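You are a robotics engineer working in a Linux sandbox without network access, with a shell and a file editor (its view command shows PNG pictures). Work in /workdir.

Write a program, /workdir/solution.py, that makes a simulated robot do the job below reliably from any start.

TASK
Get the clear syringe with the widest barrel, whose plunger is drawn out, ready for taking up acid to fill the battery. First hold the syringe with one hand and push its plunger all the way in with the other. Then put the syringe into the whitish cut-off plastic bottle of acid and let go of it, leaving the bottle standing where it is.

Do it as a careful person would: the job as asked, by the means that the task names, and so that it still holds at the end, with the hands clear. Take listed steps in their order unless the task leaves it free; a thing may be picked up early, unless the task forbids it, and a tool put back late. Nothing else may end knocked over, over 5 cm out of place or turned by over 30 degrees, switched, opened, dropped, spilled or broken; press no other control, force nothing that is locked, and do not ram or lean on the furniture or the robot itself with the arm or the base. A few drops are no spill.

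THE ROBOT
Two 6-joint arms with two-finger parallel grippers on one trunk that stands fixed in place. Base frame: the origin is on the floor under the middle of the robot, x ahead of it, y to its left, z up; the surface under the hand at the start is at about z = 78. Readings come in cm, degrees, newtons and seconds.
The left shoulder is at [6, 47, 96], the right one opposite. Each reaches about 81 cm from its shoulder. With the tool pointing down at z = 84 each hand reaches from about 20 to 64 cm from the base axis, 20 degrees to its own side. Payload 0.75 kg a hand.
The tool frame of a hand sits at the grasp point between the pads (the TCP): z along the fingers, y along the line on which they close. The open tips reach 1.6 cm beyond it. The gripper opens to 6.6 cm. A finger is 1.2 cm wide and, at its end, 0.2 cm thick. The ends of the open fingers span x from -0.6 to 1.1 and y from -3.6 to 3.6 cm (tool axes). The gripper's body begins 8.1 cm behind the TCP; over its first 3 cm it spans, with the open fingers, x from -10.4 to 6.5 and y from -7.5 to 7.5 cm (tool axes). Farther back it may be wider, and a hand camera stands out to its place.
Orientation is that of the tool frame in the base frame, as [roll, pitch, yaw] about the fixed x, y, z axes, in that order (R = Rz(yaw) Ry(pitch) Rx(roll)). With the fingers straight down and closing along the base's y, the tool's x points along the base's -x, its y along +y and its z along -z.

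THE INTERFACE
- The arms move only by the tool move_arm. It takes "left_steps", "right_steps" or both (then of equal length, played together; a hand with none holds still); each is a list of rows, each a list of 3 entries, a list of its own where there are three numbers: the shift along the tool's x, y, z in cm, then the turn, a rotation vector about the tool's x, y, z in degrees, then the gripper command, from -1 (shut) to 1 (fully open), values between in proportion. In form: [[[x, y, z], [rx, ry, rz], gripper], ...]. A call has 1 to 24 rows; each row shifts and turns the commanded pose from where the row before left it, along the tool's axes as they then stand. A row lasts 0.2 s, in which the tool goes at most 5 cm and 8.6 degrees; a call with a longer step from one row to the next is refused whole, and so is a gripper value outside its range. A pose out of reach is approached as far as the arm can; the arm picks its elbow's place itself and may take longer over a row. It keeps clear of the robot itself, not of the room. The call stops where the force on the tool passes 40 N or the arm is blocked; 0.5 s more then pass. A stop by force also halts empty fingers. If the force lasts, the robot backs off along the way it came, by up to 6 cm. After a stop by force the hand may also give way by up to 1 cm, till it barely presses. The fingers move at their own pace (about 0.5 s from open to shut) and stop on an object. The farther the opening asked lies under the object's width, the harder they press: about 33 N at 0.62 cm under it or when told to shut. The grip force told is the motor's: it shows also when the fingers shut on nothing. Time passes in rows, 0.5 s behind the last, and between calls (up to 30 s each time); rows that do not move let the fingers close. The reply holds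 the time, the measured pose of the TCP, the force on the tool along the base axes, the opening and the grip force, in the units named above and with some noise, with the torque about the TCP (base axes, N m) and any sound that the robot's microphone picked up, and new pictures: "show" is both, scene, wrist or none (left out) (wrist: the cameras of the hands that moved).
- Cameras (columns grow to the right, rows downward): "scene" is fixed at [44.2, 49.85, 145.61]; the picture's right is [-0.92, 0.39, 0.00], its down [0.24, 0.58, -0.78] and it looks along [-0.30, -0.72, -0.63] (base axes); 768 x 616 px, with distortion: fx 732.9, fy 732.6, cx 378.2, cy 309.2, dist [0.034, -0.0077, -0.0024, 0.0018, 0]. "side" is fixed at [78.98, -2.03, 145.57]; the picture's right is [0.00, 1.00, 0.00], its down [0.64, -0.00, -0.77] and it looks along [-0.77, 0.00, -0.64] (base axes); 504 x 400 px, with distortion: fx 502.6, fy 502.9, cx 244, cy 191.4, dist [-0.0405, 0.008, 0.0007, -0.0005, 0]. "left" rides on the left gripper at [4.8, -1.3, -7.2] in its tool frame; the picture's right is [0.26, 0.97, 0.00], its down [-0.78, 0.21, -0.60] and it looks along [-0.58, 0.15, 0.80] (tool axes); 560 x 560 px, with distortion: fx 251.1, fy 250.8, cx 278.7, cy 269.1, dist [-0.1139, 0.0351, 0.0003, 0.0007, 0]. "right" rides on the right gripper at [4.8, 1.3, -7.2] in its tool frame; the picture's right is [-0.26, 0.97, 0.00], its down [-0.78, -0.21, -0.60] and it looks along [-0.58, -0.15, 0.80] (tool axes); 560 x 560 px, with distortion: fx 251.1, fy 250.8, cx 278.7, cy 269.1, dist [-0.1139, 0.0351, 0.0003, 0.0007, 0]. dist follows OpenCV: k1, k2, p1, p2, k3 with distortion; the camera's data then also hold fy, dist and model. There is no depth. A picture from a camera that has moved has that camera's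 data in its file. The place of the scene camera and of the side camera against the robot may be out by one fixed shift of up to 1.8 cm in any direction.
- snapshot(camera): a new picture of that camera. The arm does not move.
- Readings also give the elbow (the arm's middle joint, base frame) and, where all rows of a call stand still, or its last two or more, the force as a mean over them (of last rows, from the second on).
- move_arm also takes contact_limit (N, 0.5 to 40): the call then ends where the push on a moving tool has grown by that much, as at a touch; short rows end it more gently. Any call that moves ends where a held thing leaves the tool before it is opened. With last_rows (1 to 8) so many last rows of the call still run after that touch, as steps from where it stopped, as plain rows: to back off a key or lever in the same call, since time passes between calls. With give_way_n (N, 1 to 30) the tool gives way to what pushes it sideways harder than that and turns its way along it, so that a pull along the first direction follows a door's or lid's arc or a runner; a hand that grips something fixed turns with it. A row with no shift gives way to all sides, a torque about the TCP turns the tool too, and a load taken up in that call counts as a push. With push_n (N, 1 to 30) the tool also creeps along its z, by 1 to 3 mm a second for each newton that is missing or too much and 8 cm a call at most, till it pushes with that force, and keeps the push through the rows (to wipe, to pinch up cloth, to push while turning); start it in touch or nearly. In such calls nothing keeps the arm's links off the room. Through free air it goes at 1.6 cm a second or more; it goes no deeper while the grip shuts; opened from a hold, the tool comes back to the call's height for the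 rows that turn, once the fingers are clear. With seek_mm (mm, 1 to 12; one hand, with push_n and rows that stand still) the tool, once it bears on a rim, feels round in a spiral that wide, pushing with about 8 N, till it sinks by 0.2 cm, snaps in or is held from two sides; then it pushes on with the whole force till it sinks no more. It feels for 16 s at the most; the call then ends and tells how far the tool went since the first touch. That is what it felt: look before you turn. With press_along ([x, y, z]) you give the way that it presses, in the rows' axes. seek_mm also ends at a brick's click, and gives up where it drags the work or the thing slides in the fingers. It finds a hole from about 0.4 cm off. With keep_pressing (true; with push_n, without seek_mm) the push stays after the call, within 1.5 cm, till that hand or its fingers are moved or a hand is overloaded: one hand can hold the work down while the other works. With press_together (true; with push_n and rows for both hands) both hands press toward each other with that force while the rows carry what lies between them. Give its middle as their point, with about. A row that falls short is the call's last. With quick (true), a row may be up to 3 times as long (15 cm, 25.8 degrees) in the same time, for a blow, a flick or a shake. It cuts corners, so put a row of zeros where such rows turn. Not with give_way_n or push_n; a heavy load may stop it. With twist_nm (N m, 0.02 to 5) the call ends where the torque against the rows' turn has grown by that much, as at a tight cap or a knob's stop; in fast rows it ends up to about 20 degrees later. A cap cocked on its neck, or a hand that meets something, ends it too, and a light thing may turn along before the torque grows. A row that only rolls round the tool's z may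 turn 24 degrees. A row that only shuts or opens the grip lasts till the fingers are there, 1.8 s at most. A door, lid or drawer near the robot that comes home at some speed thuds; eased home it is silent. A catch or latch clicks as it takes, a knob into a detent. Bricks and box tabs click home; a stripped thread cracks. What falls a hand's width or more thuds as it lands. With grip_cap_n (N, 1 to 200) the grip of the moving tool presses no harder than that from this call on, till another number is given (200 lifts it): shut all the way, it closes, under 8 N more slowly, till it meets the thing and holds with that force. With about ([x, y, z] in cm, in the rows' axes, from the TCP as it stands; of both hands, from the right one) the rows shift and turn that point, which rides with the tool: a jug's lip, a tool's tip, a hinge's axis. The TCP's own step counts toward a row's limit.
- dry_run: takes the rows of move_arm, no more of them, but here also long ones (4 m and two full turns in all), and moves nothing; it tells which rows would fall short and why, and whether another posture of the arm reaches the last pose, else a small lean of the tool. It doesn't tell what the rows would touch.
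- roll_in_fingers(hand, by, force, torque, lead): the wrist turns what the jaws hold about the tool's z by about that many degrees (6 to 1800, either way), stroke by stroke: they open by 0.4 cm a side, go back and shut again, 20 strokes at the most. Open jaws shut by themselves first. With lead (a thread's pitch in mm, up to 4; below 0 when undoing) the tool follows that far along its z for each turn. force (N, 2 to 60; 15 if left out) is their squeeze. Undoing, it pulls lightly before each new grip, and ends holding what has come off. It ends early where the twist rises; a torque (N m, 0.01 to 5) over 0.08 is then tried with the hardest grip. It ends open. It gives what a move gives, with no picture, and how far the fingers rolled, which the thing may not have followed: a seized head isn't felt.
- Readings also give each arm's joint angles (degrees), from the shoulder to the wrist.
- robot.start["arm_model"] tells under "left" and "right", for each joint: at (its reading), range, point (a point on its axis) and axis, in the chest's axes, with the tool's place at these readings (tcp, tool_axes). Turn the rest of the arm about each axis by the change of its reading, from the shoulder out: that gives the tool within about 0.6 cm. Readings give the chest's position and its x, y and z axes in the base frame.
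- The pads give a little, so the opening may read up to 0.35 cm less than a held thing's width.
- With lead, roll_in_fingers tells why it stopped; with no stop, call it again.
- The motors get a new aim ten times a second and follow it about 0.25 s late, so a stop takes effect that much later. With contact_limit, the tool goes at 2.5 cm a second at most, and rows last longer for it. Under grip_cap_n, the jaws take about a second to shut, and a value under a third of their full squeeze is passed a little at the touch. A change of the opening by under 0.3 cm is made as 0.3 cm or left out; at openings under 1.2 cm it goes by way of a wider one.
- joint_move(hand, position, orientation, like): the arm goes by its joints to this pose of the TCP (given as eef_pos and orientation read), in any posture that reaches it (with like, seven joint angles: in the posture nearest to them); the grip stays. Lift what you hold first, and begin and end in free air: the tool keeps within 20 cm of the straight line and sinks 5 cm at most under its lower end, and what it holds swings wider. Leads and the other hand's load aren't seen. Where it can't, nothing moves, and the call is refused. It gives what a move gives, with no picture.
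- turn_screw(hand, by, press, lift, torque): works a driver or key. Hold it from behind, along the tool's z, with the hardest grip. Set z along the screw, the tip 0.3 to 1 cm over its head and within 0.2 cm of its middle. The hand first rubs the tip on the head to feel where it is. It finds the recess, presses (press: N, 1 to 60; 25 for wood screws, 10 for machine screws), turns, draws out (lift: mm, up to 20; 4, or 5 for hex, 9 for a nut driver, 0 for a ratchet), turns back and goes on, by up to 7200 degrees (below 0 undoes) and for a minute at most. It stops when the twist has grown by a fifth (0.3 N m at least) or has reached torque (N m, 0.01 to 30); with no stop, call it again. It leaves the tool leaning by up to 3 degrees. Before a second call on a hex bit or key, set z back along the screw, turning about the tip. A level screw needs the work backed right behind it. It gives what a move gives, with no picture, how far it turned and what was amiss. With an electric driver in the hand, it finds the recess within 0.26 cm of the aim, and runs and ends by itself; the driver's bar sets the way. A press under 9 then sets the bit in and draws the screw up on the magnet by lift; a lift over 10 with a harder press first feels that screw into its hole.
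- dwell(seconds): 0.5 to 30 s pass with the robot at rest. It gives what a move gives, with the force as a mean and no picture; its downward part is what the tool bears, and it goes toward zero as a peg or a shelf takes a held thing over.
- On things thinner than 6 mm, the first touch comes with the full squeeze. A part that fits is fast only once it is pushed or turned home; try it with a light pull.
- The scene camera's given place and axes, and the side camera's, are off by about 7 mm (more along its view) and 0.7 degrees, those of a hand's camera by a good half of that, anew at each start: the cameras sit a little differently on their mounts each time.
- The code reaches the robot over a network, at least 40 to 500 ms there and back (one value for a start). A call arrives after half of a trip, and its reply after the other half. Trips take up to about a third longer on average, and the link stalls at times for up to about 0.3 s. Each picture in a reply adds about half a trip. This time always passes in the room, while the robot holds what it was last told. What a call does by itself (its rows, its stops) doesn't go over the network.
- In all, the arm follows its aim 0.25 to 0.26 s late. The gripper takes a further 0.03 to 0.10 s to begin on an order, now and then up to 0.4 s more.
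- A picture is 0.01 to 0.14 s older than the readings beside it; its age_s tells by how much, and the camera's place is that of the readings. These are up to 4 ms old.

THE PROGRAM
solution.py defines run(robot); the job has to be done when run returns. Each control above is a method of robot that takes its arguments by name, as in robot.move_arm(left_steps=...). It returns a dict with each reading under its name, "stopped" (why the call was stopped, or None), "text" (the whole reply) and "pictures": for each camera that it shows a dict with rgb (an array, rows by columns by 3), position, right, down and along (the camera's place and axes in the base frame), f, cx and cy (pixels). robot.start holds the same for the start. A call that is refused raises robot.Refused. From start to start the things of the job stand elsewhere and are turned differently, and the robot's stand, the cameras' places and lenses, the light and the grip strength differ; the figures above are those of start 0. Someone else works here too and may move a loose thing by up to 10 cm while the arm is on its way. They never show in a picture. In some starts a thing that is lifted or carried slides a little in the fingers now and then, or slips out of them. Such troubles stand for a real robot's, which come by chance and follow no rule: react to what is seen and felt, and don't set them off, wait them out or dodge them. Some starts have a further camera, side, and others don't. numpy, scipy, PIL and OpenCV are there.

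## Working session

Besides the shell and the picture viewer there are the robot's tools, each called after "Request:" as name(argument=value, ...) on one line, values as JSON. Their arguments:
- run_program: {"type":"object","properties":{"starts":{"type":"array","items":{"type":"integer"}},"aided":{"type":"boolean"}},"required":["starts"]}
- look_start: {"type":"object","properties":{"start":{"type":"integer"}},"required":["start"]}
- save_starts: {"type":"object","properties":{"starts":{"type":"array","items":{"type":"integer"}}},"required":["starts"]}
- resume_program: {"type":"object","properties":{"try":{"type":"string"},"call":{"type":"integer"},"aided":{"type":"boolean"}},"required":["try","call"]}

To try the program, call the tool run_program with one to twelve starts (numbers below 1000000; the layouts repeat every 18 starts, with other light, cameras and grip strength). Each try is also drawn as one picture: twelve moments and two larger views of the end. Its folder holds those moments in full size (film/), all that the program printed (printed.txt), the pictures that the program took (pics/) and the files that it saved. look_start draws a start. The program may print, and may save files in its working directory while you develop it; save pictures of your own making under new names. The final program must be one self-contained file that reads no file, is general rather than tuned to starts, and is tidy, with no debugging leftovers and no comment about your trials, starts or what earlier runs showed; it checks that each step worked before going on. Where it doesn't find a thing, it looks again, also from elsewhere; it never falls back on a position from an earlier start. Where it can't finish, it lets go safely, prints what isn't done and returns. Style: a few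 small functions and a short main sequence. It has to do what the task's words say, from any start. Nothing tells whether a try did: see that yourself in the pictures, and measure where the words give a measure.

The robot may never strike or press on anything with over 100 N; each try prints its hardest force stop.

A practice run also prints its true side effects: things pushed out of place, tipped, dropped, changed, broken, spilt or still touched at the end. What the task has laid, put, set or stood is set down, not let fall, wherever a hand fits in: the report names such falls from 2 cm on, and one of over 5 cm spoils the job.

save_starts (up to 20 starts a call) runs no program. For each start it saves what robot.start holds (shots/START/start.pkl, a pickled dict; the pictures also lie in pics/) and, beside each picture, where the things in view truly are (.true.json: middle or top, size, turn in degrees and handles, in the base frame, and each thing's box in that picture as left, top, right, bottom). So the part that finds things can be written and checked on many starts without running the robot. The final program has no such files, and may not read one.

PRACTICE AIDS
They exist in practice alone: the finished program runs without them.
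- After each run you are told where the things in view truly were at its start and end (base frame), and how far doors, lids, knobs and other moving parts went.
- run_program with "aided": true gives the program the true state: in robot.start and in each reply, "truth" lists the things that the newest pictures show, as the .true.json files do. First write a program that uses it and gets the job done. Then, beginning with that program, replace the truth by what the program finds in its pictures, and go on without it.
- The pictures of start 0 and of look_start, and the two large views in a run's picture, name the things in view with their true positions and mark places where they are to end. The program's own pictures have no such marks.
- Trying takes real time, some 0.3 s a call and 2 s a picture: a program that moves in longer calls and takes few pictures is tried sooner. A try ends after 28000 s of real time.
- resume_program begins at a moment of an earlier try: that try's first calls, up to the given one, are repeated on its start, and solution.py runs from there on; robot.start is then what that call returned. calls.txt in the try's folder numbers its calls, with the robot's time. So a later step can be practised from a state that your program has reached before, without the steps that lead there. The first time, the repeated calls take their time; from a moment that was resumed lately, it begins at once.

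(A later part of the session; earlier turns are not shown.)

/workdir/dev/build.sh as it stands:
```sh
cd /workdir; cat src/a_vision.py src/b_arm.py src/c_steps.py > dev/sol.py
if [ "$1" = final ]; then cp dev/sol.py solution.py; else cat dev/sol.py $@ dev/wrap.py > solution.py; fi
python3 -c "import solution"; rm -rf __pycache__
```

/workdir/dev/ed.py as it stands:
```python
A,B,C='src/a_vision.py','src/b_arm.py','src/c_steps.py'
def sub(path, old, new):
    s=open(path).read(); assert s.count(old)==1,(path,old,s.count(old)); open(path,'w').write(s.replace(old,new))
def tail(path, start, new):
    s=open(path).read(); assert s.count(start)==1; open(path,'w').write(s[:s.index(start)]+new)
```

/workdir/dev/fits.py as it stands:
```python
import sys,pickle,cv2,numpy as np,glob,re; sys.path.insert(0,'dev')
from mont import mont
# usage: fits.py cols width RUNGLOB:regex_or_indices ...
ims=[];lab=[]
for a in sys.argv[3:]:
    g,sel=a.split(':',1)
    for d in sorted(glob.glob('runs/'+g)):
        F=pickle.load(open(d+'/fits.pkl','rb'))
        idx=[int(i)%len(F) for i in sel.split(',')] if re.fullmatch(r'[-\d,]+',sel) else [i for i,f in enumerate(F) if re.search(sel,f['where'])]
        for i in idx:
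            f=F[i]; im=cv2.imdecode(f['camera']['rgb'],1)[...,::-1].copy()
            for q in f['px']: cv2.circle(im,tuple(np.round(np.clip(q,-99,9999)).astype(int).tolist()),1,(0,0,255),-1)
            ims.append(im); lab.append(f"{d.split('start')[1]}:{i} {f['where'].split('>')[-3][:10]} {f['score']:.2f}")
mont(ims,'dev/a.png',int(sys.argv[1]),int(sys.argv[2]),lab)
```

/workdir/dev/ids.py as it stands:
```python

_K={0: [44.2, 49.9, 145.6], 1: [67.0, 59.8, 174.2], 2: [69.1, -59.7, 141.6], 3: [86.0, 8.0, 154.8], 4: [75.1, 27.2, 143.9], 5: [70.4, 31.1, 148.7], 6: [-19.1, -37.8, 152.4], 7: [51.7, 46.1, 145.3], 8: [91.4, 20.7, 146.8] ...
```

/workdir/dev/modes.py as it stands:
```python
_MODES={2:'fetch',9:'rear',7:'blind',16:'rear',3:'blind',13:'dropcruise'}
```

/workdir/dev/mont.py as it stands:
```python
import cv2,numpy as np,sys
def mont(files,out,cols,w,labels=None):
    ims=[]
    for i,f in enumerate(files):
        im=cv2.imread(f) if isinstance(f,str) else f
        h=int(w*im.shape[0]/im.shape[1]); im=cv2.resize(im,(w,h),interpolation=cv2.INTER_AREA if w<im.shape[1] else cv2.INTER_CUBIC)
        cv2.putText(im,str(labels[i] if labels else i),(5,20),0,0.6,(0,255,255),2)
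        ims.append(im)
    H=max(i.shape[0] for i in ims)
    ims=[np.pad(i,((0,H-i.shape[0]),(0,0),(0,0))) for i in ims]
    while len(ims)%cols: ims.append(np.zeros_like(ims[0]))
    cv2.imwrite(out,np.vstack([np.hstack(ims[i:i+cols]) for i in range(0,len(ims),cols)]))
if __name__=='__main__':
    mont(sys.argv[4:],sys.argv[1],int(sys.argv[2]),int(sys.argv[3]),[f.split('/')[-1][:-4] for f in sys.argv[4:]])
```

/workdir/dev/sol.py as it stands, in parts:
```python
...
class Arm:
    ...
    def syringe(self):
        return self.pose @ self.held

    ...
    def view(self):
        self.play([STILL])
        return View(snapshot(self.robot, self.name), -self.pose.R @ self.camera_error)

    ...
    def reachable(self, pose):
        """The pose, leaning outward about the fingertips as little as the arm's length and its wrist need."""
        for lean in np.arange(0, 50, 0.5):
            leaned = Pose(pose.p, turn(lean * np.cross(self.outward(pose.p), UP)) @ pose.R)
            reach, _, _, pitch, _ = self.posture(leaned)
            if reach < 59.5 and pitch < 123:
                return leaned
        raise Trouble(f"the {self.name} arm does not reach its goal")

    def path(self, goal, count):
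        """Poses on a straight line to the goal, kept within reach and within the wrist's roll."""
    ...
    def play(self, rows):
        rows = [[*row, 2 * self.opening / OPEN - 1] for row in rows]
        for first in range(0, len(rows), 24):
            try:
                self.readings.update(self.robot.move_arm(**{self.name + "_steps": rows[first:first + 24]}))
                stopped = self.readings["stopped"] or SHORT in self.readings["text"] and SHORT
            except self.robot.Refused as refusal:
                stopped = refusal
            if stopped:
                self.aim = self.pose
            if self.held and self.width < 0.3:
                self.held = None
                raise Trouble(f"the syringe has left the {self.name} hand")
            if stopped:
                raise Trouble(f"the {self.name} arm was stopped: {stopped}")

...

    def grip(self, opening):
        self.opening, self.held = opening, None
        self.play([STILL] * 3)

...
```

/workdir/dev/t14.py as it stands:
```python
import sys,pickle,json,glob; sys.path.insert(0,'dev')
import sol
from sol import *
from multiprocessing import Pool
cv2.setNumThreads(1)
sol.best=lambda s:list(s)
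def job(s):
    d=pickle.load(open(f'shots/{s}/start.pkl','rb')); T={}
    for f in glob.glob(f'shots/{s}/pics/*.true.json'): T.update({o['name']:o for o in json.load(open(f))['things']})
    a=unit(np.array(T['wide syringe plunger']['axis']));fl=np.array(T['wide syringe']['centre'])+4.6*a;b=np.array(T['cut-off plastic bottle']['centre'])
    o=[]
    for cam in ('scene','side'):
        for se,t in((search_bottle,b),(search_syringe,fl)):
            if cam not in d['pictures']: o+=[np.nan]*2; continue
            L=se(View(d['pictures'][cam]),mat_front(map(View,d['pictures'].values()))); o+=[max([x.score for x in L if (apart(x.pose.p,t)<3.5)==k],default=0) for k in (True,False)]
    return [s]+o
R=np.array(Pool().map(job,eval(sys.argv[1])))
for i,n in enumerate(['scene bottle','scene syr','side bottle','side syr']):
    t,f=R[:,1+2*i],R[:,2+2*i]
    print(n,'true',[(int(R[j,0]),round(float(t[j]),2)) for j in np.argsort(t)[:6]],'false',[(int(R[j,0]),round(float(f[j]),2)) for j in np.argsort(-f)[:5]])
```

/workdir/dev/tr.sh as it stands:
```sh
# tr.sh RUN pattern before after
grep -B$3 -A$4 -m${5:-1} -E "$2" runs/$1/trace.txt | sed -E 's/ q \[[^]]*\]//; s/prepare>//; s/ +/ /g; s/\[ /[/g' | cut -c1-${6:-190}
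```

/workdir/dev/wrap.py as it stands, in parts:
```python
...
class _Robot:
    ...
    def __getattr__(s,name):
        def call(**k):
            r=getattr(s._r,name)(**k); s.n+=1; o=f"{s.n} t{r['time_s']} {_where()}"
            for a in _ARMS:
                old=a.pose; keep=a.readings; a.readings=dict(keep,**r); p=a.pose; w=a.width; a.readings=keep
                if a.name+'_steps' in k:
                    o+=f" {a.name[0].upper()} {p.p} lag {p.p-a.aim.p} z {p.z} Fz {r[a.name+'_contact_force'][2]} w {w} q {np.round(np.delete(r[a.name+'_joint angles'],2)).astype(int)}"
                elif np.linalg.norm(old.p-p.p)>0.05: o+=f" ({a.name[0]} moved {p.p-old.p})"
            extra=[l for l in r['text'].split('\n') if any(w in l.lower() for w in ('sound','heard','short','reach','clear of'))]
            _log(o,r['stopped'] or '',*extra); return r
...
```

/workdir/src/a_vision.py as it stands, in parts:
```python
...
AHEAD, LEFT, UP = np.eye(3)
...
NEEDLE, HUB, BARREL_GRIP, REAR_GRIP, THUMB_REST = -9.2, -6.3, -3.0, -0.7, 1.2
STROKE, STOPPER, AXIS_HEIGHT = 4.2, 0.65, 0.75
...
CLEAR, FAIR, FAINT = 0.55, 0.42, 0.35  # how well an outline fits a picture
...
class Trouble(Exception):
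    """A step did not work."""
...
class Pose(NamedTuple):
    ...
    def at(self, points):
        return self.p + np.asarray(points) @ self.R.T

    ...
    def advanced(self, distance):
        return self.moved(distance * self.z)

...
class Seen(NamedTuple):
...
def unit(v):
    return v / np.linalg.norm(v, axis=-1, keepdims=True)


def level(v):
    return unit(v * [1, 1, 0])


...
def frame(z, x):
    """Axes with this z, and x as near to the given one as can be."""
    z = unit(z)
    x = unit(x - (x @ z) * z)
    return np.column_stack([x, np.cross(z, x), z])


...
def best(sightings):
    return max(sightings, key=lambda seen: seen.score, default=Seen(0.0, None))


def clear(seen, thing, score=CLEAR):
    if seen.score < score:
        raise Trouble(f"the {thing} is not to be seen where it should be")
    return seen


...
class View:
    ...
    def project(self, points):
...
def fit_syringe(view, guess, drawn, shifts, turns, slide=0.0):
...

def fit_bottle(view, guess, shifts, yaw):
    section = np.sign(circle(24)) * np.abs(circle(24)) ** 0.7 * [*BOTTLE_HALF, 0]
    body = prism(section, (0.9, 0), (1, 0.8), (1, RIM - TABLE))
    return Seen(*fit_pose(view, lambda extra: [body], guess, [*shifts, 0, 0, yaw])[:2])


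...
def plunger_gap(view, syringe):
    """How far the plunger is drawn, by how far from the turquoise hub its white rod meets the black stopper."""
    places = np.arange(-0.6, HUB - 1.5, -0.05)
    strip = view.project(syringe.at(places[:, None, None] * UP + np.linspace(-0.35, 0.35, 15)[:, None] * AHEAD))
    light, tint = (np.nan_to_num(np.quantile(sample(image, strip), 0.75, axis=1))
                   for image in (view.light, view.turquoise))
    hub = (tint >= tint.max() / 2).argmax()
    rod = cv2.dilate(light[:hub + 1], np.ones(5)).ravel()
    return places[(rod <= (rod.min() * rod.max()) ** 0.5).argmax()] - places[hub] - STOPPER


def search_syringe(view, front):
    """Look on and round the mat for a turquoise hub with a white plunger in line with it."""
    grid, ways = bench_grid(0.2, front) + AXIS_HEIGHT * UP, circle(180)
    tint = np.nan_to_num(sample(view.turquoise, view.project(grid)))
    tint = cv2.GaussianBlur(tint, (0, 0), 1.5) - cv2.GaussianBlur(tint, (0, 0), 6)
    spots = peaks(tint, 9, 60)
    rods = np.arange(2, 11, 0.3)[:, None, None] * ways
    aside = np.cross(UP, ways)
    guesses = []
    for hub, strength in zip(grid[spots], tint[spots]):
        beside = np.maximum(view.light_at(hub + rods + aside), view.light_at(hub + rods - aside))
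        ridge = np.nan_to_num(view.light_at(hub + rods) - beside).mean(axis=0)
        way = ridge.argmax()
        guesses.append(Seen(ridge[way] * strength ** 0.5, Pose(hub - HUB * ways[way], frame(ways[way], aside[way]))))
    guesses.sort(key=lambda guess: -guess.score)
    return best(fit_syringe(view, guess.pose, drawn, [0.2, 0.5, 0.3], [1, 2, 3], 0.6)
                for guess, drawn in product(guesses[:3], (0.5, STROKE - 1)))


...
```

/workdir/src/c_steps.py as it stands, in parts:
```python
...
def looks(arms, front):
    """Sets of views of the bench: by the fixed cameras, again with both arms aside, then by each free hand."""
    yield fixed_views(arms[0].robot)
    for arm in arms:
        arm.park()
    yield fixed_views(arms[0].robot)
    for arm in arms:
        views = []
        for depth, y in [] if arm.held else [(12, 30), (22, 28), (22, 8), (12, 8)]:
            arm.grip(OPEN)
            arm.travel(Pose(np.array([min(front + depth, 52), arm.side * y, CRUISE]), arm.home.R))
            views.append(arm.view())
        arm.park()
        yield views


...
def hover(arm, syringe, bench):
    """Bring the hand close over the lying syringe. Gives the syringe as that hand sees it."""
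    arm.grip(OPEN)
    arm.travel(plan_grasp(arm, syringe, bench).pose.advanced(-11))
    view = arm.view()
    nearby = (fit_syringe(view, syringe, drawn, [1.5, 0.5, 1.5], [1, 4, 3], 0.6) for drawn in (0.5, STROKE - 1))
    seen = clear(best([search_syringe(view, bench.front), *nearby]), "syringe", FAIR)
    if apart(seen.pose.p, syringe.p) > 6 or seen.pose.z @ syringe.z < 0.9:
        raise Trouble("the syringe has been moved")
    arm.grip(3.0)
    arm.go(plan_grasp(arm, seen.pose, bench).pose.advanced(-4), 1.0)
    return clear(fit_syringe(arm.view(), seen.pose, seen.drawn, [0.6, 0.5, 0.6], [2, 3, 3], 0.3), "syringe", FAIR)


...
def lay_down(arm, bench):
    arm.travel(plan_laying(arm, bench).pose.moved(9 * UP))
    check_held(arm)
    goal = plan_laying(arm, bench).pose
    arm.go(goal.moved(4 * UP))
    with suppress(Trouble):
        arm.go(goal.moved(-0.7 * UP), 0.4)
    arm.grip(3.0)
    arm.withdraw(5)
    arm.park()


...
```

```bash
cd /workdir && f(){ sed -E 's/prepare>//; s/ +/ /g; s/\[ /[/g; s/ BOT.*//' | cut -c1-$1; }; grep -E 'PRINT|= plan_laying|pic left|lay_down' runs/013_start16/trace.txt | tail -n +8 | f 170; grep -B4 -m1 'did not come' runs/013_start16/trace.txt | f 190; echo; grep -B4 -A4 'right arm was stopped' runs/013_start13/trace.txt | f 200;  grep -B3 'did not follow' runs/013_start13/trace.txt | f 200; grep -E '= choose_hands|= plan_presenting' runs/013_start13/trace.txt | f 150; python3 dev/fits.py 5 320 '013_start16:hover>search' '013_start3:10,11,12,13,16,17'
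```

```text
73 pic left SYR [51.3, -2.6, 90.4] ax [-0.2, -0.26, 0.94] now -0.0
PRINT Trouble: test.
 = plan_laying (6.68 <[50.84 -0.01 83.8 ] z[0.77 -0. -0.64] x[-0.64 0. -0.77]>) [fit 16] 0.2s score 0.77 
94 t131.4 free_hands>lay_down>travel R [49.27 -5.66 104.31] lag [0.12 0.17 -1.99] z [0.19 0.33 -0.92] Fz 11.8 w 1.48 q [41 39 34 7 86 26] 
95 t133.3 free_hands>lay_down>travel R [50.68 -0.29 106.52] lag [-0.16 -0.28 0.22] z [0.78 0.02 -0.63] Fz -6.8 w 1.48 q [59 43 35 -43 74 61] 
96 t135.2 free_hands>lay_down>travel R [50.85 -0.17 93.45] lag [0.01 -0.16 0.65] z [0.77 0. -0.64] Fz 4.5 w 1.48 q [59 45 56 -50 59 78] 
97 t136.2 free_hands>lay_down>check_held>view R [50.85 -0.17 93.41] lag [0.01 -0.16 0.61] z [0.77 0. -0.64] Fz 5.4 w 1.48 q [59 45 57 -50 59 78] 
 = plan_laying (6.56 <[50.9 -0.39 83.5 ] z[0.77 -0. -0.64] x[-0.64 0. -0.77]>) [fit 17] 0.2s score 0.60 
99 t138.2 free_hands>lay_down R [50.87 -0.23 88.23] lag [-0.03 0.17 0.74] z [0.77 0.01 -0.64] Fz 5.5 w 1.48 q [59 48 61 -54 54 85] 
100 t141.3 free_hands>lay_down R [50.91 -0.27 83.62] lag [0.01 0.12 0.82] z [0.77 0. -0.64] Fz 5.2 w 1.48 q [59 52 62 -57 51 91] 
101 t143.0 free_hands>lay_down>grip R [50.83 -0.25 83.53] lag [-0.07 0.14 0.73] z [0.76 0. -0.64] Fz 0.2 w 2.96 q [59 52 62 -57 51 91] 
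102 t144.9 free_hands>lay_down>withdraw R [47.13 -0.46 84.96] lag [0.12 -0.18 -1.78] z [0.76 -0.01 -0.65] Fz -6.2 w 2.96 q [62 47 69 -57 53 93] 
103 t147.2 free_hands>lay_down>park>travel R [47.01 -0.17 104.73] lag [-0. 0.1 -1.57] z [0.76 -0.01 -0.65] Fz -8.9 w 2.96 q [62 39 44 -44 75 66] 
104 t151.8 free_hands>lay_down>park>travel R [28.19 -42.04 109.84] lag [0.19 -0.05 -0.14] z [-0. 0.01 -1. ] Fz 6.8 w 2.96 q [12 -24 103 1 100 12] 
 = plan_laying (5.92 <[53.06 -0.03 79.86] z[0.64 -0. -0.77] x[-0.77 0. -0.64]>) [fit 23] 0.2s score 0.55 
127 t186.4 choose_hands>lay_down>travel R [54.92 -1.83 103.57] lag [0.23 0.21 -2.73] z [0.38 0.46 -0.8 ] Fz -6.7 w 1.17 q [41 43 33 6 68 46] 
128 t188.2 choose_hands>lay_down>travel R [53.01 -0.1 106.77] lag [-0.05 -0.07 0.47] z [0.75 0.12 -0.65] Fz 1.5 w 1.17 q [55 43 33 -36 69 61] 
129 t190.3 choose_hands>lay_down>travel R [52.96 -0.1 89.23] lag [-0.09 -0.08 0.37] z [0.64 -0. -0.77] Fz -0.9 w 1.17 q [55 54 42 -36 64 65] 
130 t191.2 choose_hands>lay_down>check_held>view R [52.96 -0.11 89.22] lag [-0.09 -0.09 0.36] z [0.64 -0. -0.77] Fz -0.3 w 1.17 q [55 54 42 -36 64 65] 
 = plan_laying (5.92 <[53.01 -0.02 79.89] z[0.64 -0. -0.77] x[-0.77 0. -0.64]>) [fit 24] 0.2s score 0.54 
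132 t193.0 choose_hands>lay_down R [53.14 0.1 84.58] lag [0.13 0.12 0.69] z [0.64 0. -0.77] Fz 5.8 w 1.17 q [55 57 45 -38 59 70] 
133 t196.2 choose_hands>lay_down R [53.17 0.18 80.45] lag [0.17 0.2 1.26] z [0.65 0.01 -0.76] Fz 7.5 w 1.17 q [55 60 47 -40 54 74] 
134 t197.9 choose_hands>lay_down>grip R [53.2 0.15 80.53] lag [0.19 0.17 1.34] z [0.65 0. -0.76] Fz 1.1 w 2.96 q [55 60 47 -40 54 74] 
135 t199.8 choose_hands>lay_down>withdraw R [49.92 -0.19 82.27] lag [-0.04 -0.32 -2.06] z [0.63 -0.01 -0.77] Fz -7.0 w 2.96 q [57 54 55 -41 56 76] 
136 t202.4 choose_hands>lay_down>park>travel R [50.16 0.4 104.12] lag [0.2 0.27 -2.18] z [0.7 0.05 -0.71] Fz 8.0 w 2.96 q [58 45 32 -35 75 61] 
137 t207.1 choose_hands>lay_down>park>travel R [28.22 -41.96 109.95] lag [0.22 0.03 -0.03] z [-0. 0.01 -1. ] Fz 5.7 w 2.96 q [12 -23 102 1 101 12] 
144 pic left SYR [55.2, -0.3, 78.8] ax [-0.99, 0.0, 0.13] now 0.0
148 pic left SYR [55.2, -0.3, 78.8] ax [-0.99, 0.0, 0.13] now 0.0
161 pic left SYR [53.8, 1.3, 80.4] ax [-0.99, 0.0, 0.14] now 0.0
PRINT Trouble: the syringe is not to be seen where it should be.
 = plan_laying (1.27 <[53.21 6.36 78.5 ] z[0.24 -0.24 -0.94] x[-0.66 0.66 -0.34]>) [fit 33] 0.2s score 0.65 
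177 t277.0 free_hands>lay_down>travel L [53.96 -4.4 104.05] lag [0.15 -0.28 -2.25] z [0.23 -0.77 -0.6 ] Fz -9.8 w 1.17 q [39 45 37 34 55 109] (r moved [-0.05 -0.05 0. ]) 
178 t281.4 free_hands>lay_down>travel L [53.55 6.22 103.75] lag [0.34 -0.14 -2.55] z [0.33 -0.32 -0.89] Fz -10.4 w 1.17 q [40 40 34 2 78 -4] 
179 t283.7 free_hands>lay_down>travel L [53.33 6.27 88.06] lag [0.12 -0.09 0.56] z [0.24 -0.25 -0.94] Fz 6.7 w 1.17 q [40 45 53 2 61 -6] 
180 t284.6 free_hands>lay_down>check_held>view L [53.34 6.26 88.03] lag [0.13 -0.1 0.53] z [0.24 -0.25 -0.94] Fz 6.2 w 1.17 q [40 45 53 2 61 -6] 
181 pic left SYR [53.9, 6.0, 88.4] ax [-0.71, 0.7, -0.06] now 0.0
 = plan_laying (1.32 <[53.21 6.38 78.57] z[0.24 -0.24 -0.94] x[-0.66 0.66 -0.34]>) [fit 34] 0.2s score 0.55 
182 t286.5 free_hands>lay_down L [53.21 6.32 83.17] lag [0.01 -0.06 0.6 ] z [0.24 -0.25 -0.94] Fz 5.8 w 1.17 q [40 48 58 2 54 -6] 
183 t289.7 free_hands>lay_down L [53.64 5.95 79.11] lag [0.43 -0.43 1.24] z [0.25 -0.25 -0.93] Fz 10.1 w 1.17 q [40 52 58 2 49 -6] 
184 t291.2 free_hands>lay_down>grip L [53.52 6.06 78.41] lag [0.31 -0.33 0.54] z [0.25 -0.25 -0.94] Fz 4.6 w 2.96 q [40 53 58 2 49 -6] 
185 t293.1 free_hands>lay_down>withdraw L [52.09 7.25 80.94] lag [-0.2 -0.05 -2.16] z [0.22 -0.24 -0.95] Fz -5.9 w 2.96 q [40 47 63 3 51 -6] 
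186 t296.0 free_hands>lay_down>park>travel L [52.5 7.08 103.99] lag [0.21 -0.23 -2.31] z [0.29 -0.29 -0.91] Fz 5.8 w 2.96 q [40 40 34 2 82 -5] 
187 t300.3 free_hands>lay_down>park>travel L [28.28 41.58 109.54] lag [0.28 -0.43 -0.44] z [-0. -0.01 -1. ] Fz 7.1 w 2.96 q [13 -23 103 1 100 12] 
194 pic left SYR [54.7, 5.9, 78.8] ax [-0.7, 0.7, 0.13] now 0.0
198 pic left SYR [54.7, 5.9, 78.8] ax [-0.7, 0.7, 0.13] now 0.0
212 pic left SYR [53.9, 6.7, 80.6] ax [-0.69, 0.71, 0.15] now 0.0
PRINT Trouble: the syringe is not to be seen where it should be.
 = plan_laying (1.44 <[53.18 6.37 78.05] z[0.24 -0.24 -0.94] x[-0.66 0.66 -0.34]>) [fit 43] 0.2s score 0.76 
226 t367.2 free_hands>lay_down>travel L [49.82 -5.4 101.43] lag [0.46 -0.41 -4.87] z [0.1 -0.82 -0.56] Fz -8.8 w 1.21 q [40 41 52 47 51 104] (r moved [-0.01 -0.07 -0.02])
227 t371.8 free_hands>lay_down>travel L [53.93 5.89 102.4 ] lag [0.75 -0.49 -3.9 ] z [0.33 -0.31 -0.89] Fz 2.3 w 1.21 q [40 42 33 2 78 -4] 
228 t374.1 free_hands>lay_down>travel L [53.33 6.39 86.02] lag [0.15 0.02 -1.04] z [0.23 -0.23 -0.95] Fz 5.2 w 1.21 q [40 48 53 2 61 -6] 
229 t375.0 free_hands>lay_down>check_held>view L [53.34 6.38 85.99] lag [0.16 0.01 -1.07] z [0.23 -0.23 -0.95] Fz 5.8 w 1.21 q [40 48 53 2 61 -6] 
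230 pic left SYR [53.9, 6.2, 86.9] ax [-0.71, 0.7, -0.04] now 0.0
 = plan_laying (1.47 <[53.2 6.36 78.03] z[0.24 -0.24 -0.94] x[-0.66 0.66 -0.34]>) [fit 44] 0.2s score 0.53 
231 t377.0 free_hands>lay_down L [53.28 6.45 80.87] lag [0.07 0.09 -1.17] z [0.23 -0.23 -0.95] Fz 5.8 w 1.21 q [40 51 57 2 54 -6] 
232 t380.2 free_hands>lay_down L [53.75 6.03 78.13] lag [0.55 -0.33 0.8 ] z [0.25 -0.25 -0.94] Fz 18.4 w 1.17 q [40 53 58 2 49 -6] 
233 t381.7 free_hands>lay_down>grip L [53.28 5.47 78.15] lag [0.08 -0.89 0.82] z [0.24 -0.25 -0.94] Fz 20.4 w 2.89 q [41 53 58 3 49 -6] 
234 t383.6 free_hands>lay_down>withdraw L [51.8 6.84 78.98] lag [-0.27 0.1 -3.86] z [0.21 -0.22 -0.95] Fz -7.1 w 2.96 q [41 50 61 2 51 -6] 
235 t386.3 free_hands>lay_down>park>travel L [52.61 6.47 101.94] lag [0.54 -0.27 -4.36] z [0.28 -0.28 -0.92] Fz -6.4 w 2.96 q [40 42 32 2 82 -4] 
236 t390.6 free_hands>lay_down>park>travel L [28.88 41.42 108.99] lag [0.88 -0.59 -0.99] z [-0.02 0. -1. ] Fz 6.2 w 2.96 q [14 -22 103 0 100 13] 
243 pic left SYR [54.2, 5.8, 78.8] ax [-0.74, 0.66, 0.13] now 0.0
247 pic left SYR [54.2, 5.8, 78.8] ax [-0.74, 0.66, 0.13] now 0.0
265 pic left SYR [53.8, 7.2, 79.7] ax [-0.72, 0.67, 0.17] now -0.0
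PRINT Trouble: the syringe is not to be seen where it should be.
 = plan_laying (1.87 <[53.15 6.39 78.32] z[0.24 -0.24 -0.94] x[-0.66 0.66 -0.34]>) [fit 53] 0.2s score 0.75 
279 t459.8 free_hands>lay_down>travel L [50.01 -5.38 101.48] lag [0.66 -0.46 -4.82] z [0.1 -0.84 -0.53] Fz -9.0 w 1.21 q [39 40 54 51 49 101] (r moved [-0.02 -0.08 -0.03]
280 t464.4 free_hands>lay_down>travel L [53.98 5.86 102.9 ] lag [0.84 -0.53 -3.4 ] z [0.33 -0.32 -0.89] Fz 4.0 w 1.21 q [40 43 31 2 79 -4] 
281 t466.8 free_hands>lay_down>travel L [53.21 6.36 86.11] lag [0.06 -0.02 -1.21] z [0.23 -0.23 -0.95] Fz 2.8 w 1.21 q [40 48 53 2 61 -5] 
282 t467.7 free_hands>lay_down>check_held>view L [53.21 6.36 86.1 ] lag [0.06 -0.02 -1.22] z [0.23 -0.23 -0.95] Fz 4.7 w 1.21 q [40 48 53 2 61 -5] 
283 pic left SYR [53.7, 6.2, 87.0] ax [-0.71, 0.7, -0.06] now 0.0
 = plan_laying (1.98 <[53.15 6.42 78.34] z[0.24 -0.24 -0.94] x[-0.66 0.66 -0.34]>) [fit 54] 0.2s score 0.55 
284 t469.6 free_hands>lay_down L [53.47 6.19 81.33] lag [0.32 -0.22 -1.01] z [0.23 -0.23 -0.95] Fz 5.6 w 1.21 q [40 51 55 2 55 -6] 
285 t472.8 free_hands>lay_down L [53.52 5.92 78.13] lag [0.37 -0.5 0.49] z [0.24 -0.24 -0.94] Fz 19.4 w 1.17 q [40 53 58 2 49 -6] 
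286 t474.3 free_hands>lay_down>grip L [53.16 5.42 78.15] lag [0.01 -0.99 0.51] z [0.24 -0.25 -0.94] Fz 18.5 w 2.89 q [41 53 58 3 49 -6] 
287 t476.3 free_hands>lay_down>withdraw L [51.7 6.83 79.04] lag [-0.26 0.15 -3.8 ] z [0.2 -0.22 -0.95] Fz -7.5 w 2.96 q [41 50 62 2 51 -6] 
288 t479.1 free_hands>lay_down>park>travel L [52.69 6.11 102.15] lag [0.73 -0.57 -4.15] z [0.28 -0.28 -0.92] Fz -9.5 w 2.96 q [41 43 30 2 83 -4] 
289 t483.4 free_hands>lay_down>park>travel L [28.92 41.27 109.09] lag [0.92 -0.74 -0.89] z [-0.02 0. -1. ] Fz 6.7 w 2.96 q [14 -21 103 0 100 13] 
296 pic left SYR [54.0, 6.0, 78.8] ax [-0.7, 0.7, 0.13] now 0.0
300 pic left SYR [54.0, 6.0, 78.8] ax [-0.7, 0.7, 0.13] now 0.0
PRINT Trouble: the left hand did not come down on the bench.
326 pic left SYR [54.0, 6.0, 78.8] ax [-0.7, 0.7, 0.13] now 0.0
330 pic left SYR [54.0, 6.0, 78.8] ax [-0.7, 0.7, 0.13] now 0.0
PRINT Trouble: the left arm was stopped: stopped in row 1 (left hand): the force on the tool passed its limit at 40 N (the readings are from after the stop); the commande
355 pic left SYR [54.0, 6.0, 78.8] ax [-0.7, 0.7, 0.13] now 0.0
359 pic left SYR [54.0, 6.0, 78.8] ax [-0.7, 0.7, 0.13] now 0.0
372 pic left SYR [53.3, 6.8, 81.6] ax [-0.69, 0.71, 0.14] now 0.0
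PRINT Trouble: the syringe is not to be seen where it should be.
PRINT Not done: the syringe is not in the bottle.
 = plan_laying (1.34 <[53.01 6.58 77.99] z[0.24 -0.24 -0.94] x[-0.66 0.66 -0.34]>) [fit 75] 0.2s score 0.41 
384 t637.4 free_hands>lay_down>travel L [49.35 -5.09 104.1 ] lag [0.08 -0.03 -2.2 ] z [0.12 -0.83 -0.54] Fz -9.2 w 1.21 q [40 38 53 47 51 104] (r moved [-0.06 -0.06 -0.01
385 t641.9 free_hands>lay_down>travel L [53.28 6.56 105.14] lag [0.27 -0.03 -1.16] z [0.34 -0.34 -0.88] Fz 9.6 w 1.21 q [40 38 35 2 78 -5] 
386 t644.3 free_hands>lay_down>travel L [53.09 6.56 88.48] lag [0.08 -0.03 1.48] z [0.26 -0.25 -0.93] Fz 5.6 w 1.21 q [40 43 56 2 59 -6] 
387 t645.2 free_hands>lay_down>check_held>view L [53.09 6.55 88.43] lag [0.08 -0.04 1.43] z [0.26 -0.26 -0.93] Fz 6.3 w 1.21 q [40 43 56 2 59 -6] 
388 pic left SYR [53.9, 6.2, 89.4] ax [-0.71, 0.7, -0.08] now 0.0
 = plan_laying (1.36 <[53.01 6.57 77.95] z[0.24 -0.24 -0.94] x[-0.66 0.66 -0.34]>) [fit 76] 0.2s score 0.53 
389 t647.3 free_hands>lay_down L [53.3 6.41 83.41] lag [0.29 -0.16 1.45] z [0.26 -0.25 -0.93] Fz 6.3 w 1.21 q [40 47 59 2 52 -6] 
390 t650.4 free_hands>lay_down L [53.36 6.24 78.79] lag [0.36 -0.33 1.54] z [0.26 -0.26 -0.93] Fz 7.6 w 1.21 q [40 51 61 2 46 -7] 
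391 t652.0 free_hands>lay_down>grip L [53.22 6.38 78.2 ] lag [0.21 -0.19 0.94] z [0.25 -0.25 -0.93] Fz 3.2 w 3.0 q [40 52 61 2 46 -7] 
392 t653.9 free_hands>lay_down>withdraw L [51.83 7.62 81.58] lag [-0.13 -0.02 -1.29] z [0.24 -0.25 -0.94] Fz -5.9 w 3.0 q [40 45 67 2 48 -7] 
393 t656.8 free_hands>lay_down>park>travel L [52.07 7.5 104.69] lag [0.11 -0.14 -1.61] z [0.29 -0.29 -0.91] Fz -10.7 w 3.0 q [40 39 34 2 83 -6] 
394 t661.0 free_hands>lay_down>park>travel L [28.29 42.17 109.92] lag [0.29 0.16 -0.06] z [0.01 -0.02 -1. ] Fz 6.6 w 3.0 q [11 -24 103 1 100 11] 
309 t511.1 pick_up>touch_down>nudge L [53.59 6.36 78.11] lag [0.05 -0.2 -0.53] z [0.11 -0.13 -0.99] Fz 10.1 w 2.96 q [40 64 34 2 72 -5] GAP [0.21 -0.03 0.08]
310 t512.0 pick_up>touch_down>nudge L [53.61 6.35 78.1 ] lag [0.16 -0.26 -0.21] z [0.11 -0.13 -0.99] Fz 13.1 w 2.96 q [40 64 34 2 72 -5] GAP [0.23 -0.04 0.06]
311 t513.0 pick_up>touch_down>nudge L [53.6 6.36 78.1 ] lag [0.26 -0.32 0.11] z [0.1 -0.13 -0.99] Fz 13.7 w 2.96 q [40 65 33 2 73 -5] GAP [0.22 -0.04 0.06]
312 t514.0 pick_up>touch_down>nudge L [53.61 6.36 78.09] lag [0.38 -0.37 0.43] z [0.1 -0.13 -0.99] Fz 16.0 w 2.96 q [40 65 33 2 73 -5] GAP [0.22 -0.05 0.05]
PRINT Trouble: the left hand did not come down on the bench.

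76 pic right SYR [52.2, -3.3, 80.4] ax [0.65, 0.76, 0.02] now 3.5
 = check_held None [fit 17] 0.2s <[2.74 0.11 0.44] z[0.95 0. 0.32] x[-0.03 -1. 0.08]> score 0.68 
 = plan_laying (0.19 <[38.78 0.11 78.39] z[0.34 0. -0.94] x[0.94 0. 0.34]>) [fit 17] 0.2s score 0.68 
77 t121.7 choose_hands>lay_down>travel R [53.65 -1.45 101.17] lag [0.02 0.05 -5.13] z [0.28 0.45 -0.85] Fz -11.4 w 1.21 q [41 44 34 10 71 171] stopped in row 10 (right hand): the force on the tool pas
PRINT Trouble: the right arm was stopped: stopped in row 10 (right hand): the force on the tool passed its limit at 40 N (the readings are from after the stop); the commanded pose is now the measured 
78 t123.0 back_off>grip L [26.67 42.92 113.83] lag [-1.34 0.92 3.85] z [0.49 0.13 -0.86] Fz -2.8 w 2.4 q [34 -42 112 -23 89 30] 
79 t125.9 back_off>withdraw R [51.11 -5.48 106.98] lag [0.29 0.49 -2.61] z [0.26 0.43 -0.87] Fz -6.1 w 1.21 q [39 35 40 10 77 171] 
80 t126.9 survey>park>travel L [26.67 42.92 113.83] lag [-1.34 0.92 3.85] z [0.49 0.13 -0.86] Fz -2.6 w 2.4 q [34 -42 112 -23 89 30] 
81 pic scene SYR [50.0, -7.1, 107.2] ax [0.63, 0.75, 0.19] now 3.5
99 t175.7 pick_up>hover>travel L [35.28 9.66 109.95] lag [-1.44 9.92 3.65] z [0.55 0.14 -0.82] Fz -11.5 w 6.54 q [67 17 65 -34 92 -86] 
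100 t177.8 pick_up>hover>travel L [37.32 1.49 109.03] lag [0.6 1.75 2.73] z [0.65 -0.04 -0.76] Fz -4.9 w 6.54 q [69 25 56 -37 81 -113] 
101 t180.0 pick_up>hover>travel L [45.7 3.69 94.03] lag [8.98 3.95 5.07] z [0.56 0.14 -0.81] Fz -2.2 w 6.54 q [59 40 56 -35 75 -114] 
PRINT Trouble: the left arm did not follow.
 = choose_hands (left right <[42.89 5.12 79.04] z[-0.03 1. 0.01] x[-1. -0.03 0.01]>) [fit 5] 2.0s score 0.83 
 = plan_presenting (<[35.45 -10.69 93.28] z[0. -1. -0.04] x[-0. -0.04 1. ]> -1) [fit 9] 0.7s score 0.73 
 = choose_hands (left right <[40.68 -0.22 78.86] z[1. 0.01 -0.01] x[-0.01 1. 0. ]>) [fit 22] 2.3s score 0.84 
 = choose_hands (left right <[40.68 -0.22 78.86] z[1. 0.01 -0.01] x[-0.01 1. 0. ]>) [fit 26] 2.3s score 0.84 
 = plan_presenting (<[35.48 -10.66 93.12] z[0. -0.99 -0.1 ] x[0.01 -0.1 0.99]> -1) [fit 30] 0.7s score 0.70 
```

View /workdir/dev/a.png

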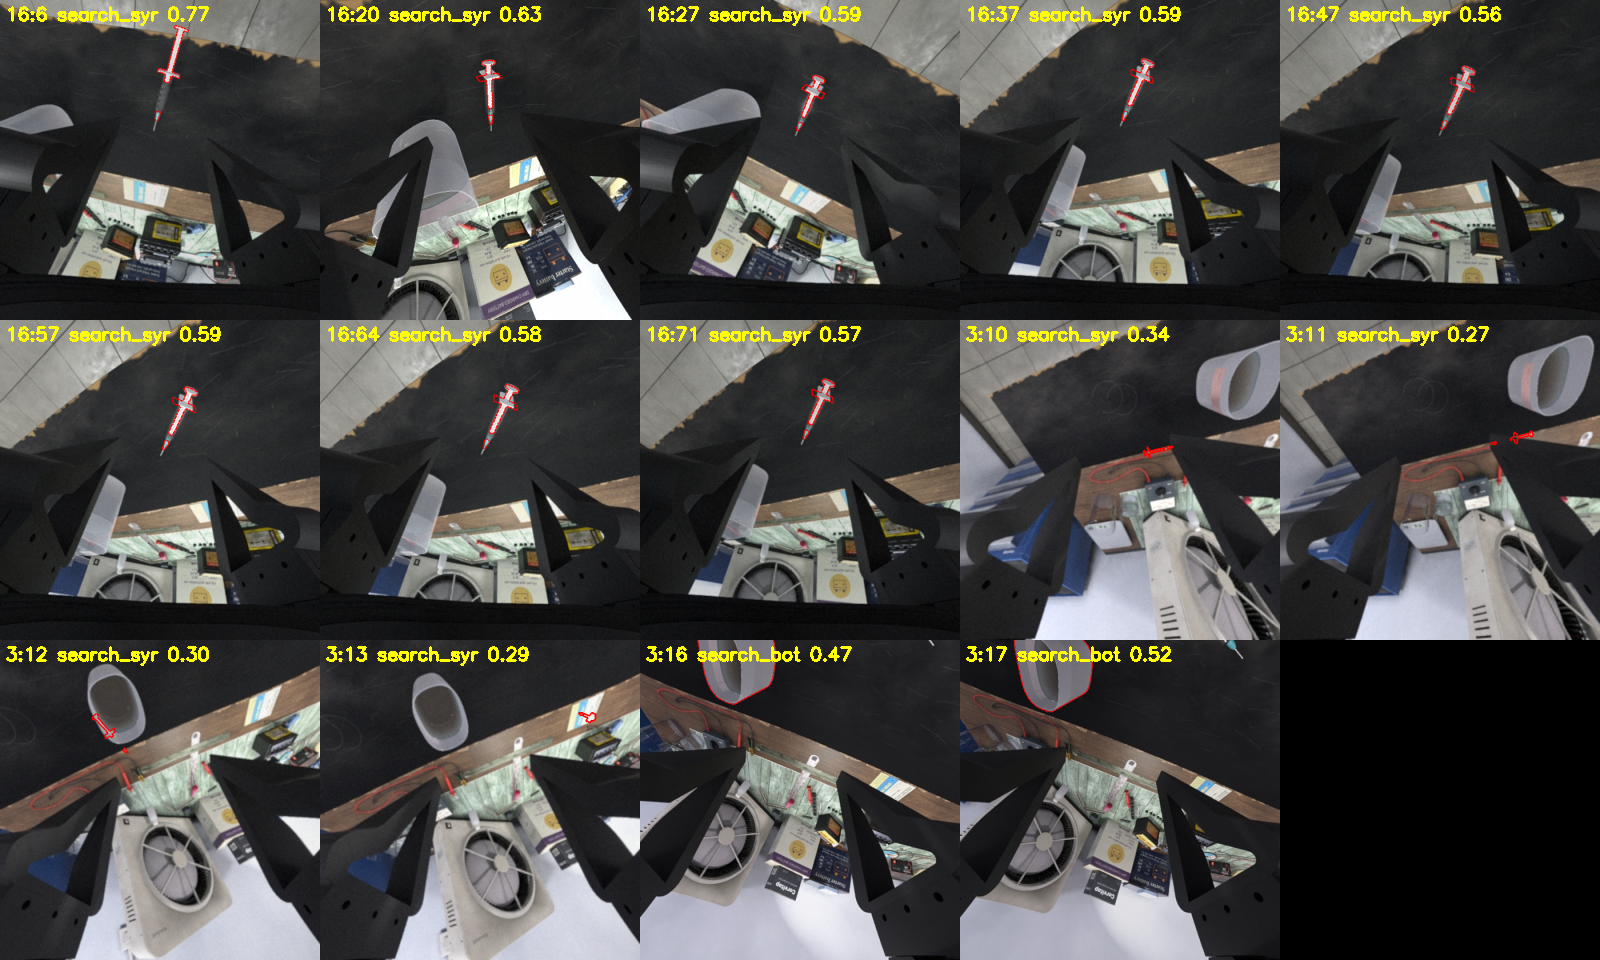

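```bash
cd /workdir && f(){ sed -E 's/prepare>//; s/ +/ /g; s/\[ /[/g; s/ BOT.*//' | cut -c1-$1; }; awk '$1>=191 && $1<=216' runs/013_start16/trace.txt | grep ' L ' | f 175; grep '= plan_presenting' runs/013_start16/trace.txt | f 120 | head -3
```

```text
191 t309.3 pick_up>hover>travel L [52.3 7.08 107.07] lag [0.22 0.3 0.77] z [0.35 -0.31 -0.88] Fz 8.1 w 6.59 q [41 38 32 0 82 0] 
192 t311.4 pick_up>hover>travel L [52.3 6.79 88.93] lag [0.21 0.01 0.1 ] z [0.13 -0.12 -0.98] Fz -4.0 w 6.59 q [41 54 33 0 83 0] 
193 t312.3 pick_up>hover>view L [52.3 6.79 88.93] lag [0.21 0.01 0.1 ] z [0.13 -0.12 -0.98] Fz 1.2 w 6.59 q [41 54 33 0 82 0] 
195 t315.8 pick_up>hover>grip L [52.32 6.74 88.89] lag [0.24 -0.04 0.06] z [0.13 -0.12 -0.98] Fz 0.5 w 2.96 q [41 54 33 0 83 0] 
196 t318.1 pick_up>hover L [53.79 6.98 82.38] lag [0.23 -0.18 0.45] z [0.19 -0.07 -0.98] Fz 6.2 w 2.96 q [41 58 37 -4 74 -3] 
197 t319.0 pick_up>hover>view L [53.8 6.97 82.37] lag [0.25 -0.19 0.44] z [0.19 -0.07 -0.98] Fz 5.5 w 2.96 q [41 58 37 -4 73 -3] 
199 t321.0 pick_up>touch_down>ease>nudge L [53.57 6.96 80.52] lag [0.08 0.07 0.15] z [0.17 -0.07 -0.98] Fz 1.7 w 2.96 q [41 60 37 -4 73 -4] GAP [-0.32 -0.14 1.29]
200 t322.4 pick_up>touch_down>ease>nudge L [53.92 6.51 79.67] lag [0.15 -0.06 0.24] z [0.17 -0.08 -0.98] Fz 3.8 w 2.96 q [41 62 35 -3 72 -4] GAP [0.09 0. 0.36]
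201 t323.3 pick_up>touch_down>ease>nudge L [53.83 6.5 79.14] lag [0.04 -0.11 0.09] z [0.17 -0.08 -0.98] Fz 2.1 w 2.96 q [41 63 35 -3 72 -4] GAP [-0.04 0.12 -0.14]
202 t324.2 pick_up>touch_down>nudge L [53.86 6.46 78.77] lag [-0.07 -0.17 -0. ] z [0.17 -0.08 -0.98] Fz 2.2 w 2.96 q [41 63 35 -3 72 -4] GAP [-0.06 0.16 0.79]
203 t325.1 pick_up>touch_down>nudge L [53.91 6.49 78.49] lag [-0.19 -0.17 -0.01] z [0.17 -0.07 -0.98] Fz 3.5 w 2.96 q [41 64 35 -3 72 -4] GAP [-0.1 0.13 0.51]
204 t326.0 pick_up>touch_down>nudge L [54.1 6.4 78.24] lag [-0.18 -0.26 0.01] z [0.17 -0.07 -0.98] Fz 3.1 w 2.96 q [41 64 34 -4 72 -4] GAP [0.05 0.08 0.22]
205 t327.0 pick_up>touch_down>nudge L [54.14 6.39 78.15] lag [-0.21 -0.31 0.21] z [0.18 -0.07 -0.98] Fz 5.7 w 3.0 q [41 64 34 -4 72 -3] GAP [0.07 0.06 0.12]
206 t327.9 pick_up>touch_down>nudge L [54.19 6.38 78.15] lag [-0.22 -0.37 0.51] z [0.18 -0.07 -0.98] Fz 6.9 w 3.0 q [41 64 34 -4 72 -4] GAP [0.11 0.04 0.11]
207 t328.8 pick_up>touch_down>nudge L [54.32 6.34 78.17] lag [-0.11 -0.48 0.84] z [0.18 -0.08 -0.98] Fz 11.5 w 3.0 q [41 64 34 -4 71 -4] GAP [0.23 -0.02 0.11]
208 t329.7 pick_up>touch_down L [54.35 6.39 78.19] lag [-0.07 -0.42 0.02] z [0.18 -0.07 -0.98] Fz 1.7 w 2.96 q [41 64 34 -4 71 -4] 
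209 t331.2 pick_up>grip L [54.45 6.51 78.19] lag [0.02 -0.3 0.02] z [0.18 -0.07 -0.98] Fz 1.3 w 1.21 q [41 64 34 -4 71 -4] 
210 t333.1 pick_up>withdraw L [53.49 6.98 80.22] lag [-0.12 0.14 -2.38] z [0.16 -0.05 -0.99] Fz -5.3 w 1.21 q [42 62 35 -4 75 -4] 
211 t334.5 pick_up>check_held>view L [53.4 7.09 79.99] lag [-0.21 0.26 -2.61] z [0.16 -0.05 -0.99] Fz 0.8 w 1.21 q [42 62 35 -4 74 -4] 
213 t338.4 present>travel L [54.08 6.48 102.23] lag [0.46 -0.36 -4.07] z [0.37 -0.23 -0.9 ] Fz 7.7 w 1.21 q [42 43 32 -4 79 -4] 
214 t342.9 present>travel L [49.68 -5.25 104.86] lag [0.32 -0.26 -1.44] z [0.12 -0.84 -0.53] Fz 4.2 w 1.21 q [40 38 51 47 51 104] 
215 t344.9 present>travel L [49.45 -5.19 91.19] lag [0.09 -0.2 -1.33] z [0.12 -0.84 -0.53] Fz 5.4 w 1.21 q [40 44 67 66 39 78] 
 = plan_presenting (<[49.33 -4.88 93.06] z[0.32 -0.92 -0.22] x[-0.23 -0.3 0.93]> -1) [fit 9] 0.6s score 0.66 
 = plan_presenting (<[53.81 -4.12 92.82] z[0.25 -0.78 -0.57] x[-0.31 -0.62 0.72]> 1) [fit 30] 0.6s score 0.56 
 = plan_presenting (<[49.36 -4.99 92.52] z[0.13 -0.85 -0.51] x[-0.21 -0.53 0.82]> -1) [fit 40] 0.7s score 0.53 
```

```bash
cd /workdir && python3 - <<'E'
import sys; sys.path.insert(0,'dev')
from ed import *
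sub(B,"reach < 59.5","reach < 58.3")
sub(B,'''    def grip(self, opening):''','''    def anchor(self):
        """Command the present pose outright, since the rows of a broken-off move leave the aim in doubt."""
        with suppress(self.robot.Refused):
            position, orientation, like = (self.readings[self.name + reading]
                                           for reading in ("_eef_pos", "_orientation", "_joint angles"))
            reply = self.robot.joint_move(hand=self.name, position=position, orientation=orientation, like=like)
            self.aim = self.pose
            self.readings.update(reply)

    def grip(self, opening):''')
sub(B,"""            if stopped:
                self.aim = self.pose
            if self.held and self.width < 0.3:
                self.held = None
                raise Trouble(f"the syringe has left the {self.name} hand")
            if stopped:
                raise""","""            if self.held and self.width < 0.3:
                self.held, stopped = None, "the syringe has left its fingers"
            if stopped:
                self.aim = self.pose
                raise""")
sub(C,"""        with suppress(Trouble):
            if not arm.held:
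""","""        with suppress(Trouble):
            arm.anchor()
            if not arm.held:
""")
sub(C,"[(12, 30), (22, 28), (22, 8), (12, 8)]","[(3, 28), (17, 28), (17, 8), (3, 8)]")
sub(A,"""    strip = view.project(syringe.at(places[:, None, None] * UP + np.linspace(-0.35, 0.35, 15)[:, None] * AHEAD))
""","""    across = np.outer(np.linspace(-0.35, 0.35, 15), unit(np.cross(syringe.z, view.place - syringe.p)))
    strip = view.project(syringe.at(places[:, None, None] * UP) + across)
""")
sub(A,"""        guesses.append(Seen(ridge[way] * strength ** 0.5, Pose(hub - HUB * ways[way], frame(ways[way], aside[way]))))
    guesses.sort(key=lambda guess: -guess.score)
    return best(fit_syringe(view, guess.pose, drawn, [0.2, 0.5, 0.3], [1, 2, 3], 0.6)
                for guess, drawn in product(guesses[:3], (0.5, STROKE - 1)))
""","""        guesses.append((ridge[way] * strength ** 0.5, hub, ways[way]))
    guesses.sort(key=lambda guess: -guess[0])
    return best(fit_lying(view, hub, way, 0.4) for _, hub, way in guesses[:3])
""")
sub(A,"def fit_bottle(",'''def fit_lying(view, hub, way, shift):
    """Fit a syringe that lies on either edge of its flange, with its plunger in or out."""
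    poses = [Pose(hub, axes).advanced(-HUB) for axes in (frame(way, np.cross(UP, way)), frame(way + 0.11 * UP, UP))]
    return best(fit_syringe(view, pose, drawn, [shift] * 3, [2, 2, 3], 0.6)
                for pose, drawn in product(poses, (0.5, STROKE - 1)))


def fit_bottle(''')
sub(C,"""    nearby = (fit_syringe(view, syringe, drawn, [1.5, 0.5, 1.5], [1, 4, 3], 0.6) for drawn in (0.5, STROKE - 1))
    seen = clear(best([search_syringe(view, bench.front), *nearby]), "syringe", FAIR)""","""    nearby = fit_lying(view, syringe.at(HUB * UP), level(syringe.z), 1.3)
    seen = clear(best([nearby, search_syringe(view, bench.front)]), "syringe", FAIR)""")
sub('dev/wrap.py',"if a.name+'_steps' in k:","if a.name+'_steps' in k or k.get('hand')==a.name:")
sub('dev/wrap.py',"if any(w in l.lower() for w in ('sound','heard','short','reach','clear of'))]","if l.strip() and not l.startswith(('left_','right_','chest','time_s'))]")
E
echo "_MODES={9:'rear',16:'rear',3:'blind',13:'dropcruise'}" > dev/modes.py; sh dev/build.sh dev/ids.py dev/modes.py dev/hook.py; OMP_NUM_THREADS=1 OPENBLAS_NUM_THREADS=1 python3 dev/t14.py 'range(36)'
```

```text
multiprocessing.pool.RemoteTraceback: 
"""
Traceback (most recent call last):
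  File "/workdir/dev/t14.py", line 15, in job
    L=se(View(d['pictures'][cam]),mat_front(map(View,d['pictures'].values()))); o+=[max([x.score for x in L if (apart(x.pose.p,t)<3.5)==k],default=0) for k in (True,False)]
                                                                                                                      ^^^^^^
AttributeError: 'list' object has no attribute 'pose'
"""

The above exception was the direct cause of the following exception:

Traceback (most recent call last):
  File "/workdir/dev/t14.py", line 17, in <module>
    R=np.array(Pool().map(job,eval(sys.argv[1])))
               ~~~~~~~~~~^^^^^^^^^^^^^^^^^^^^^^^
AttributeError: 'list' object has no attribute 'pose'
```

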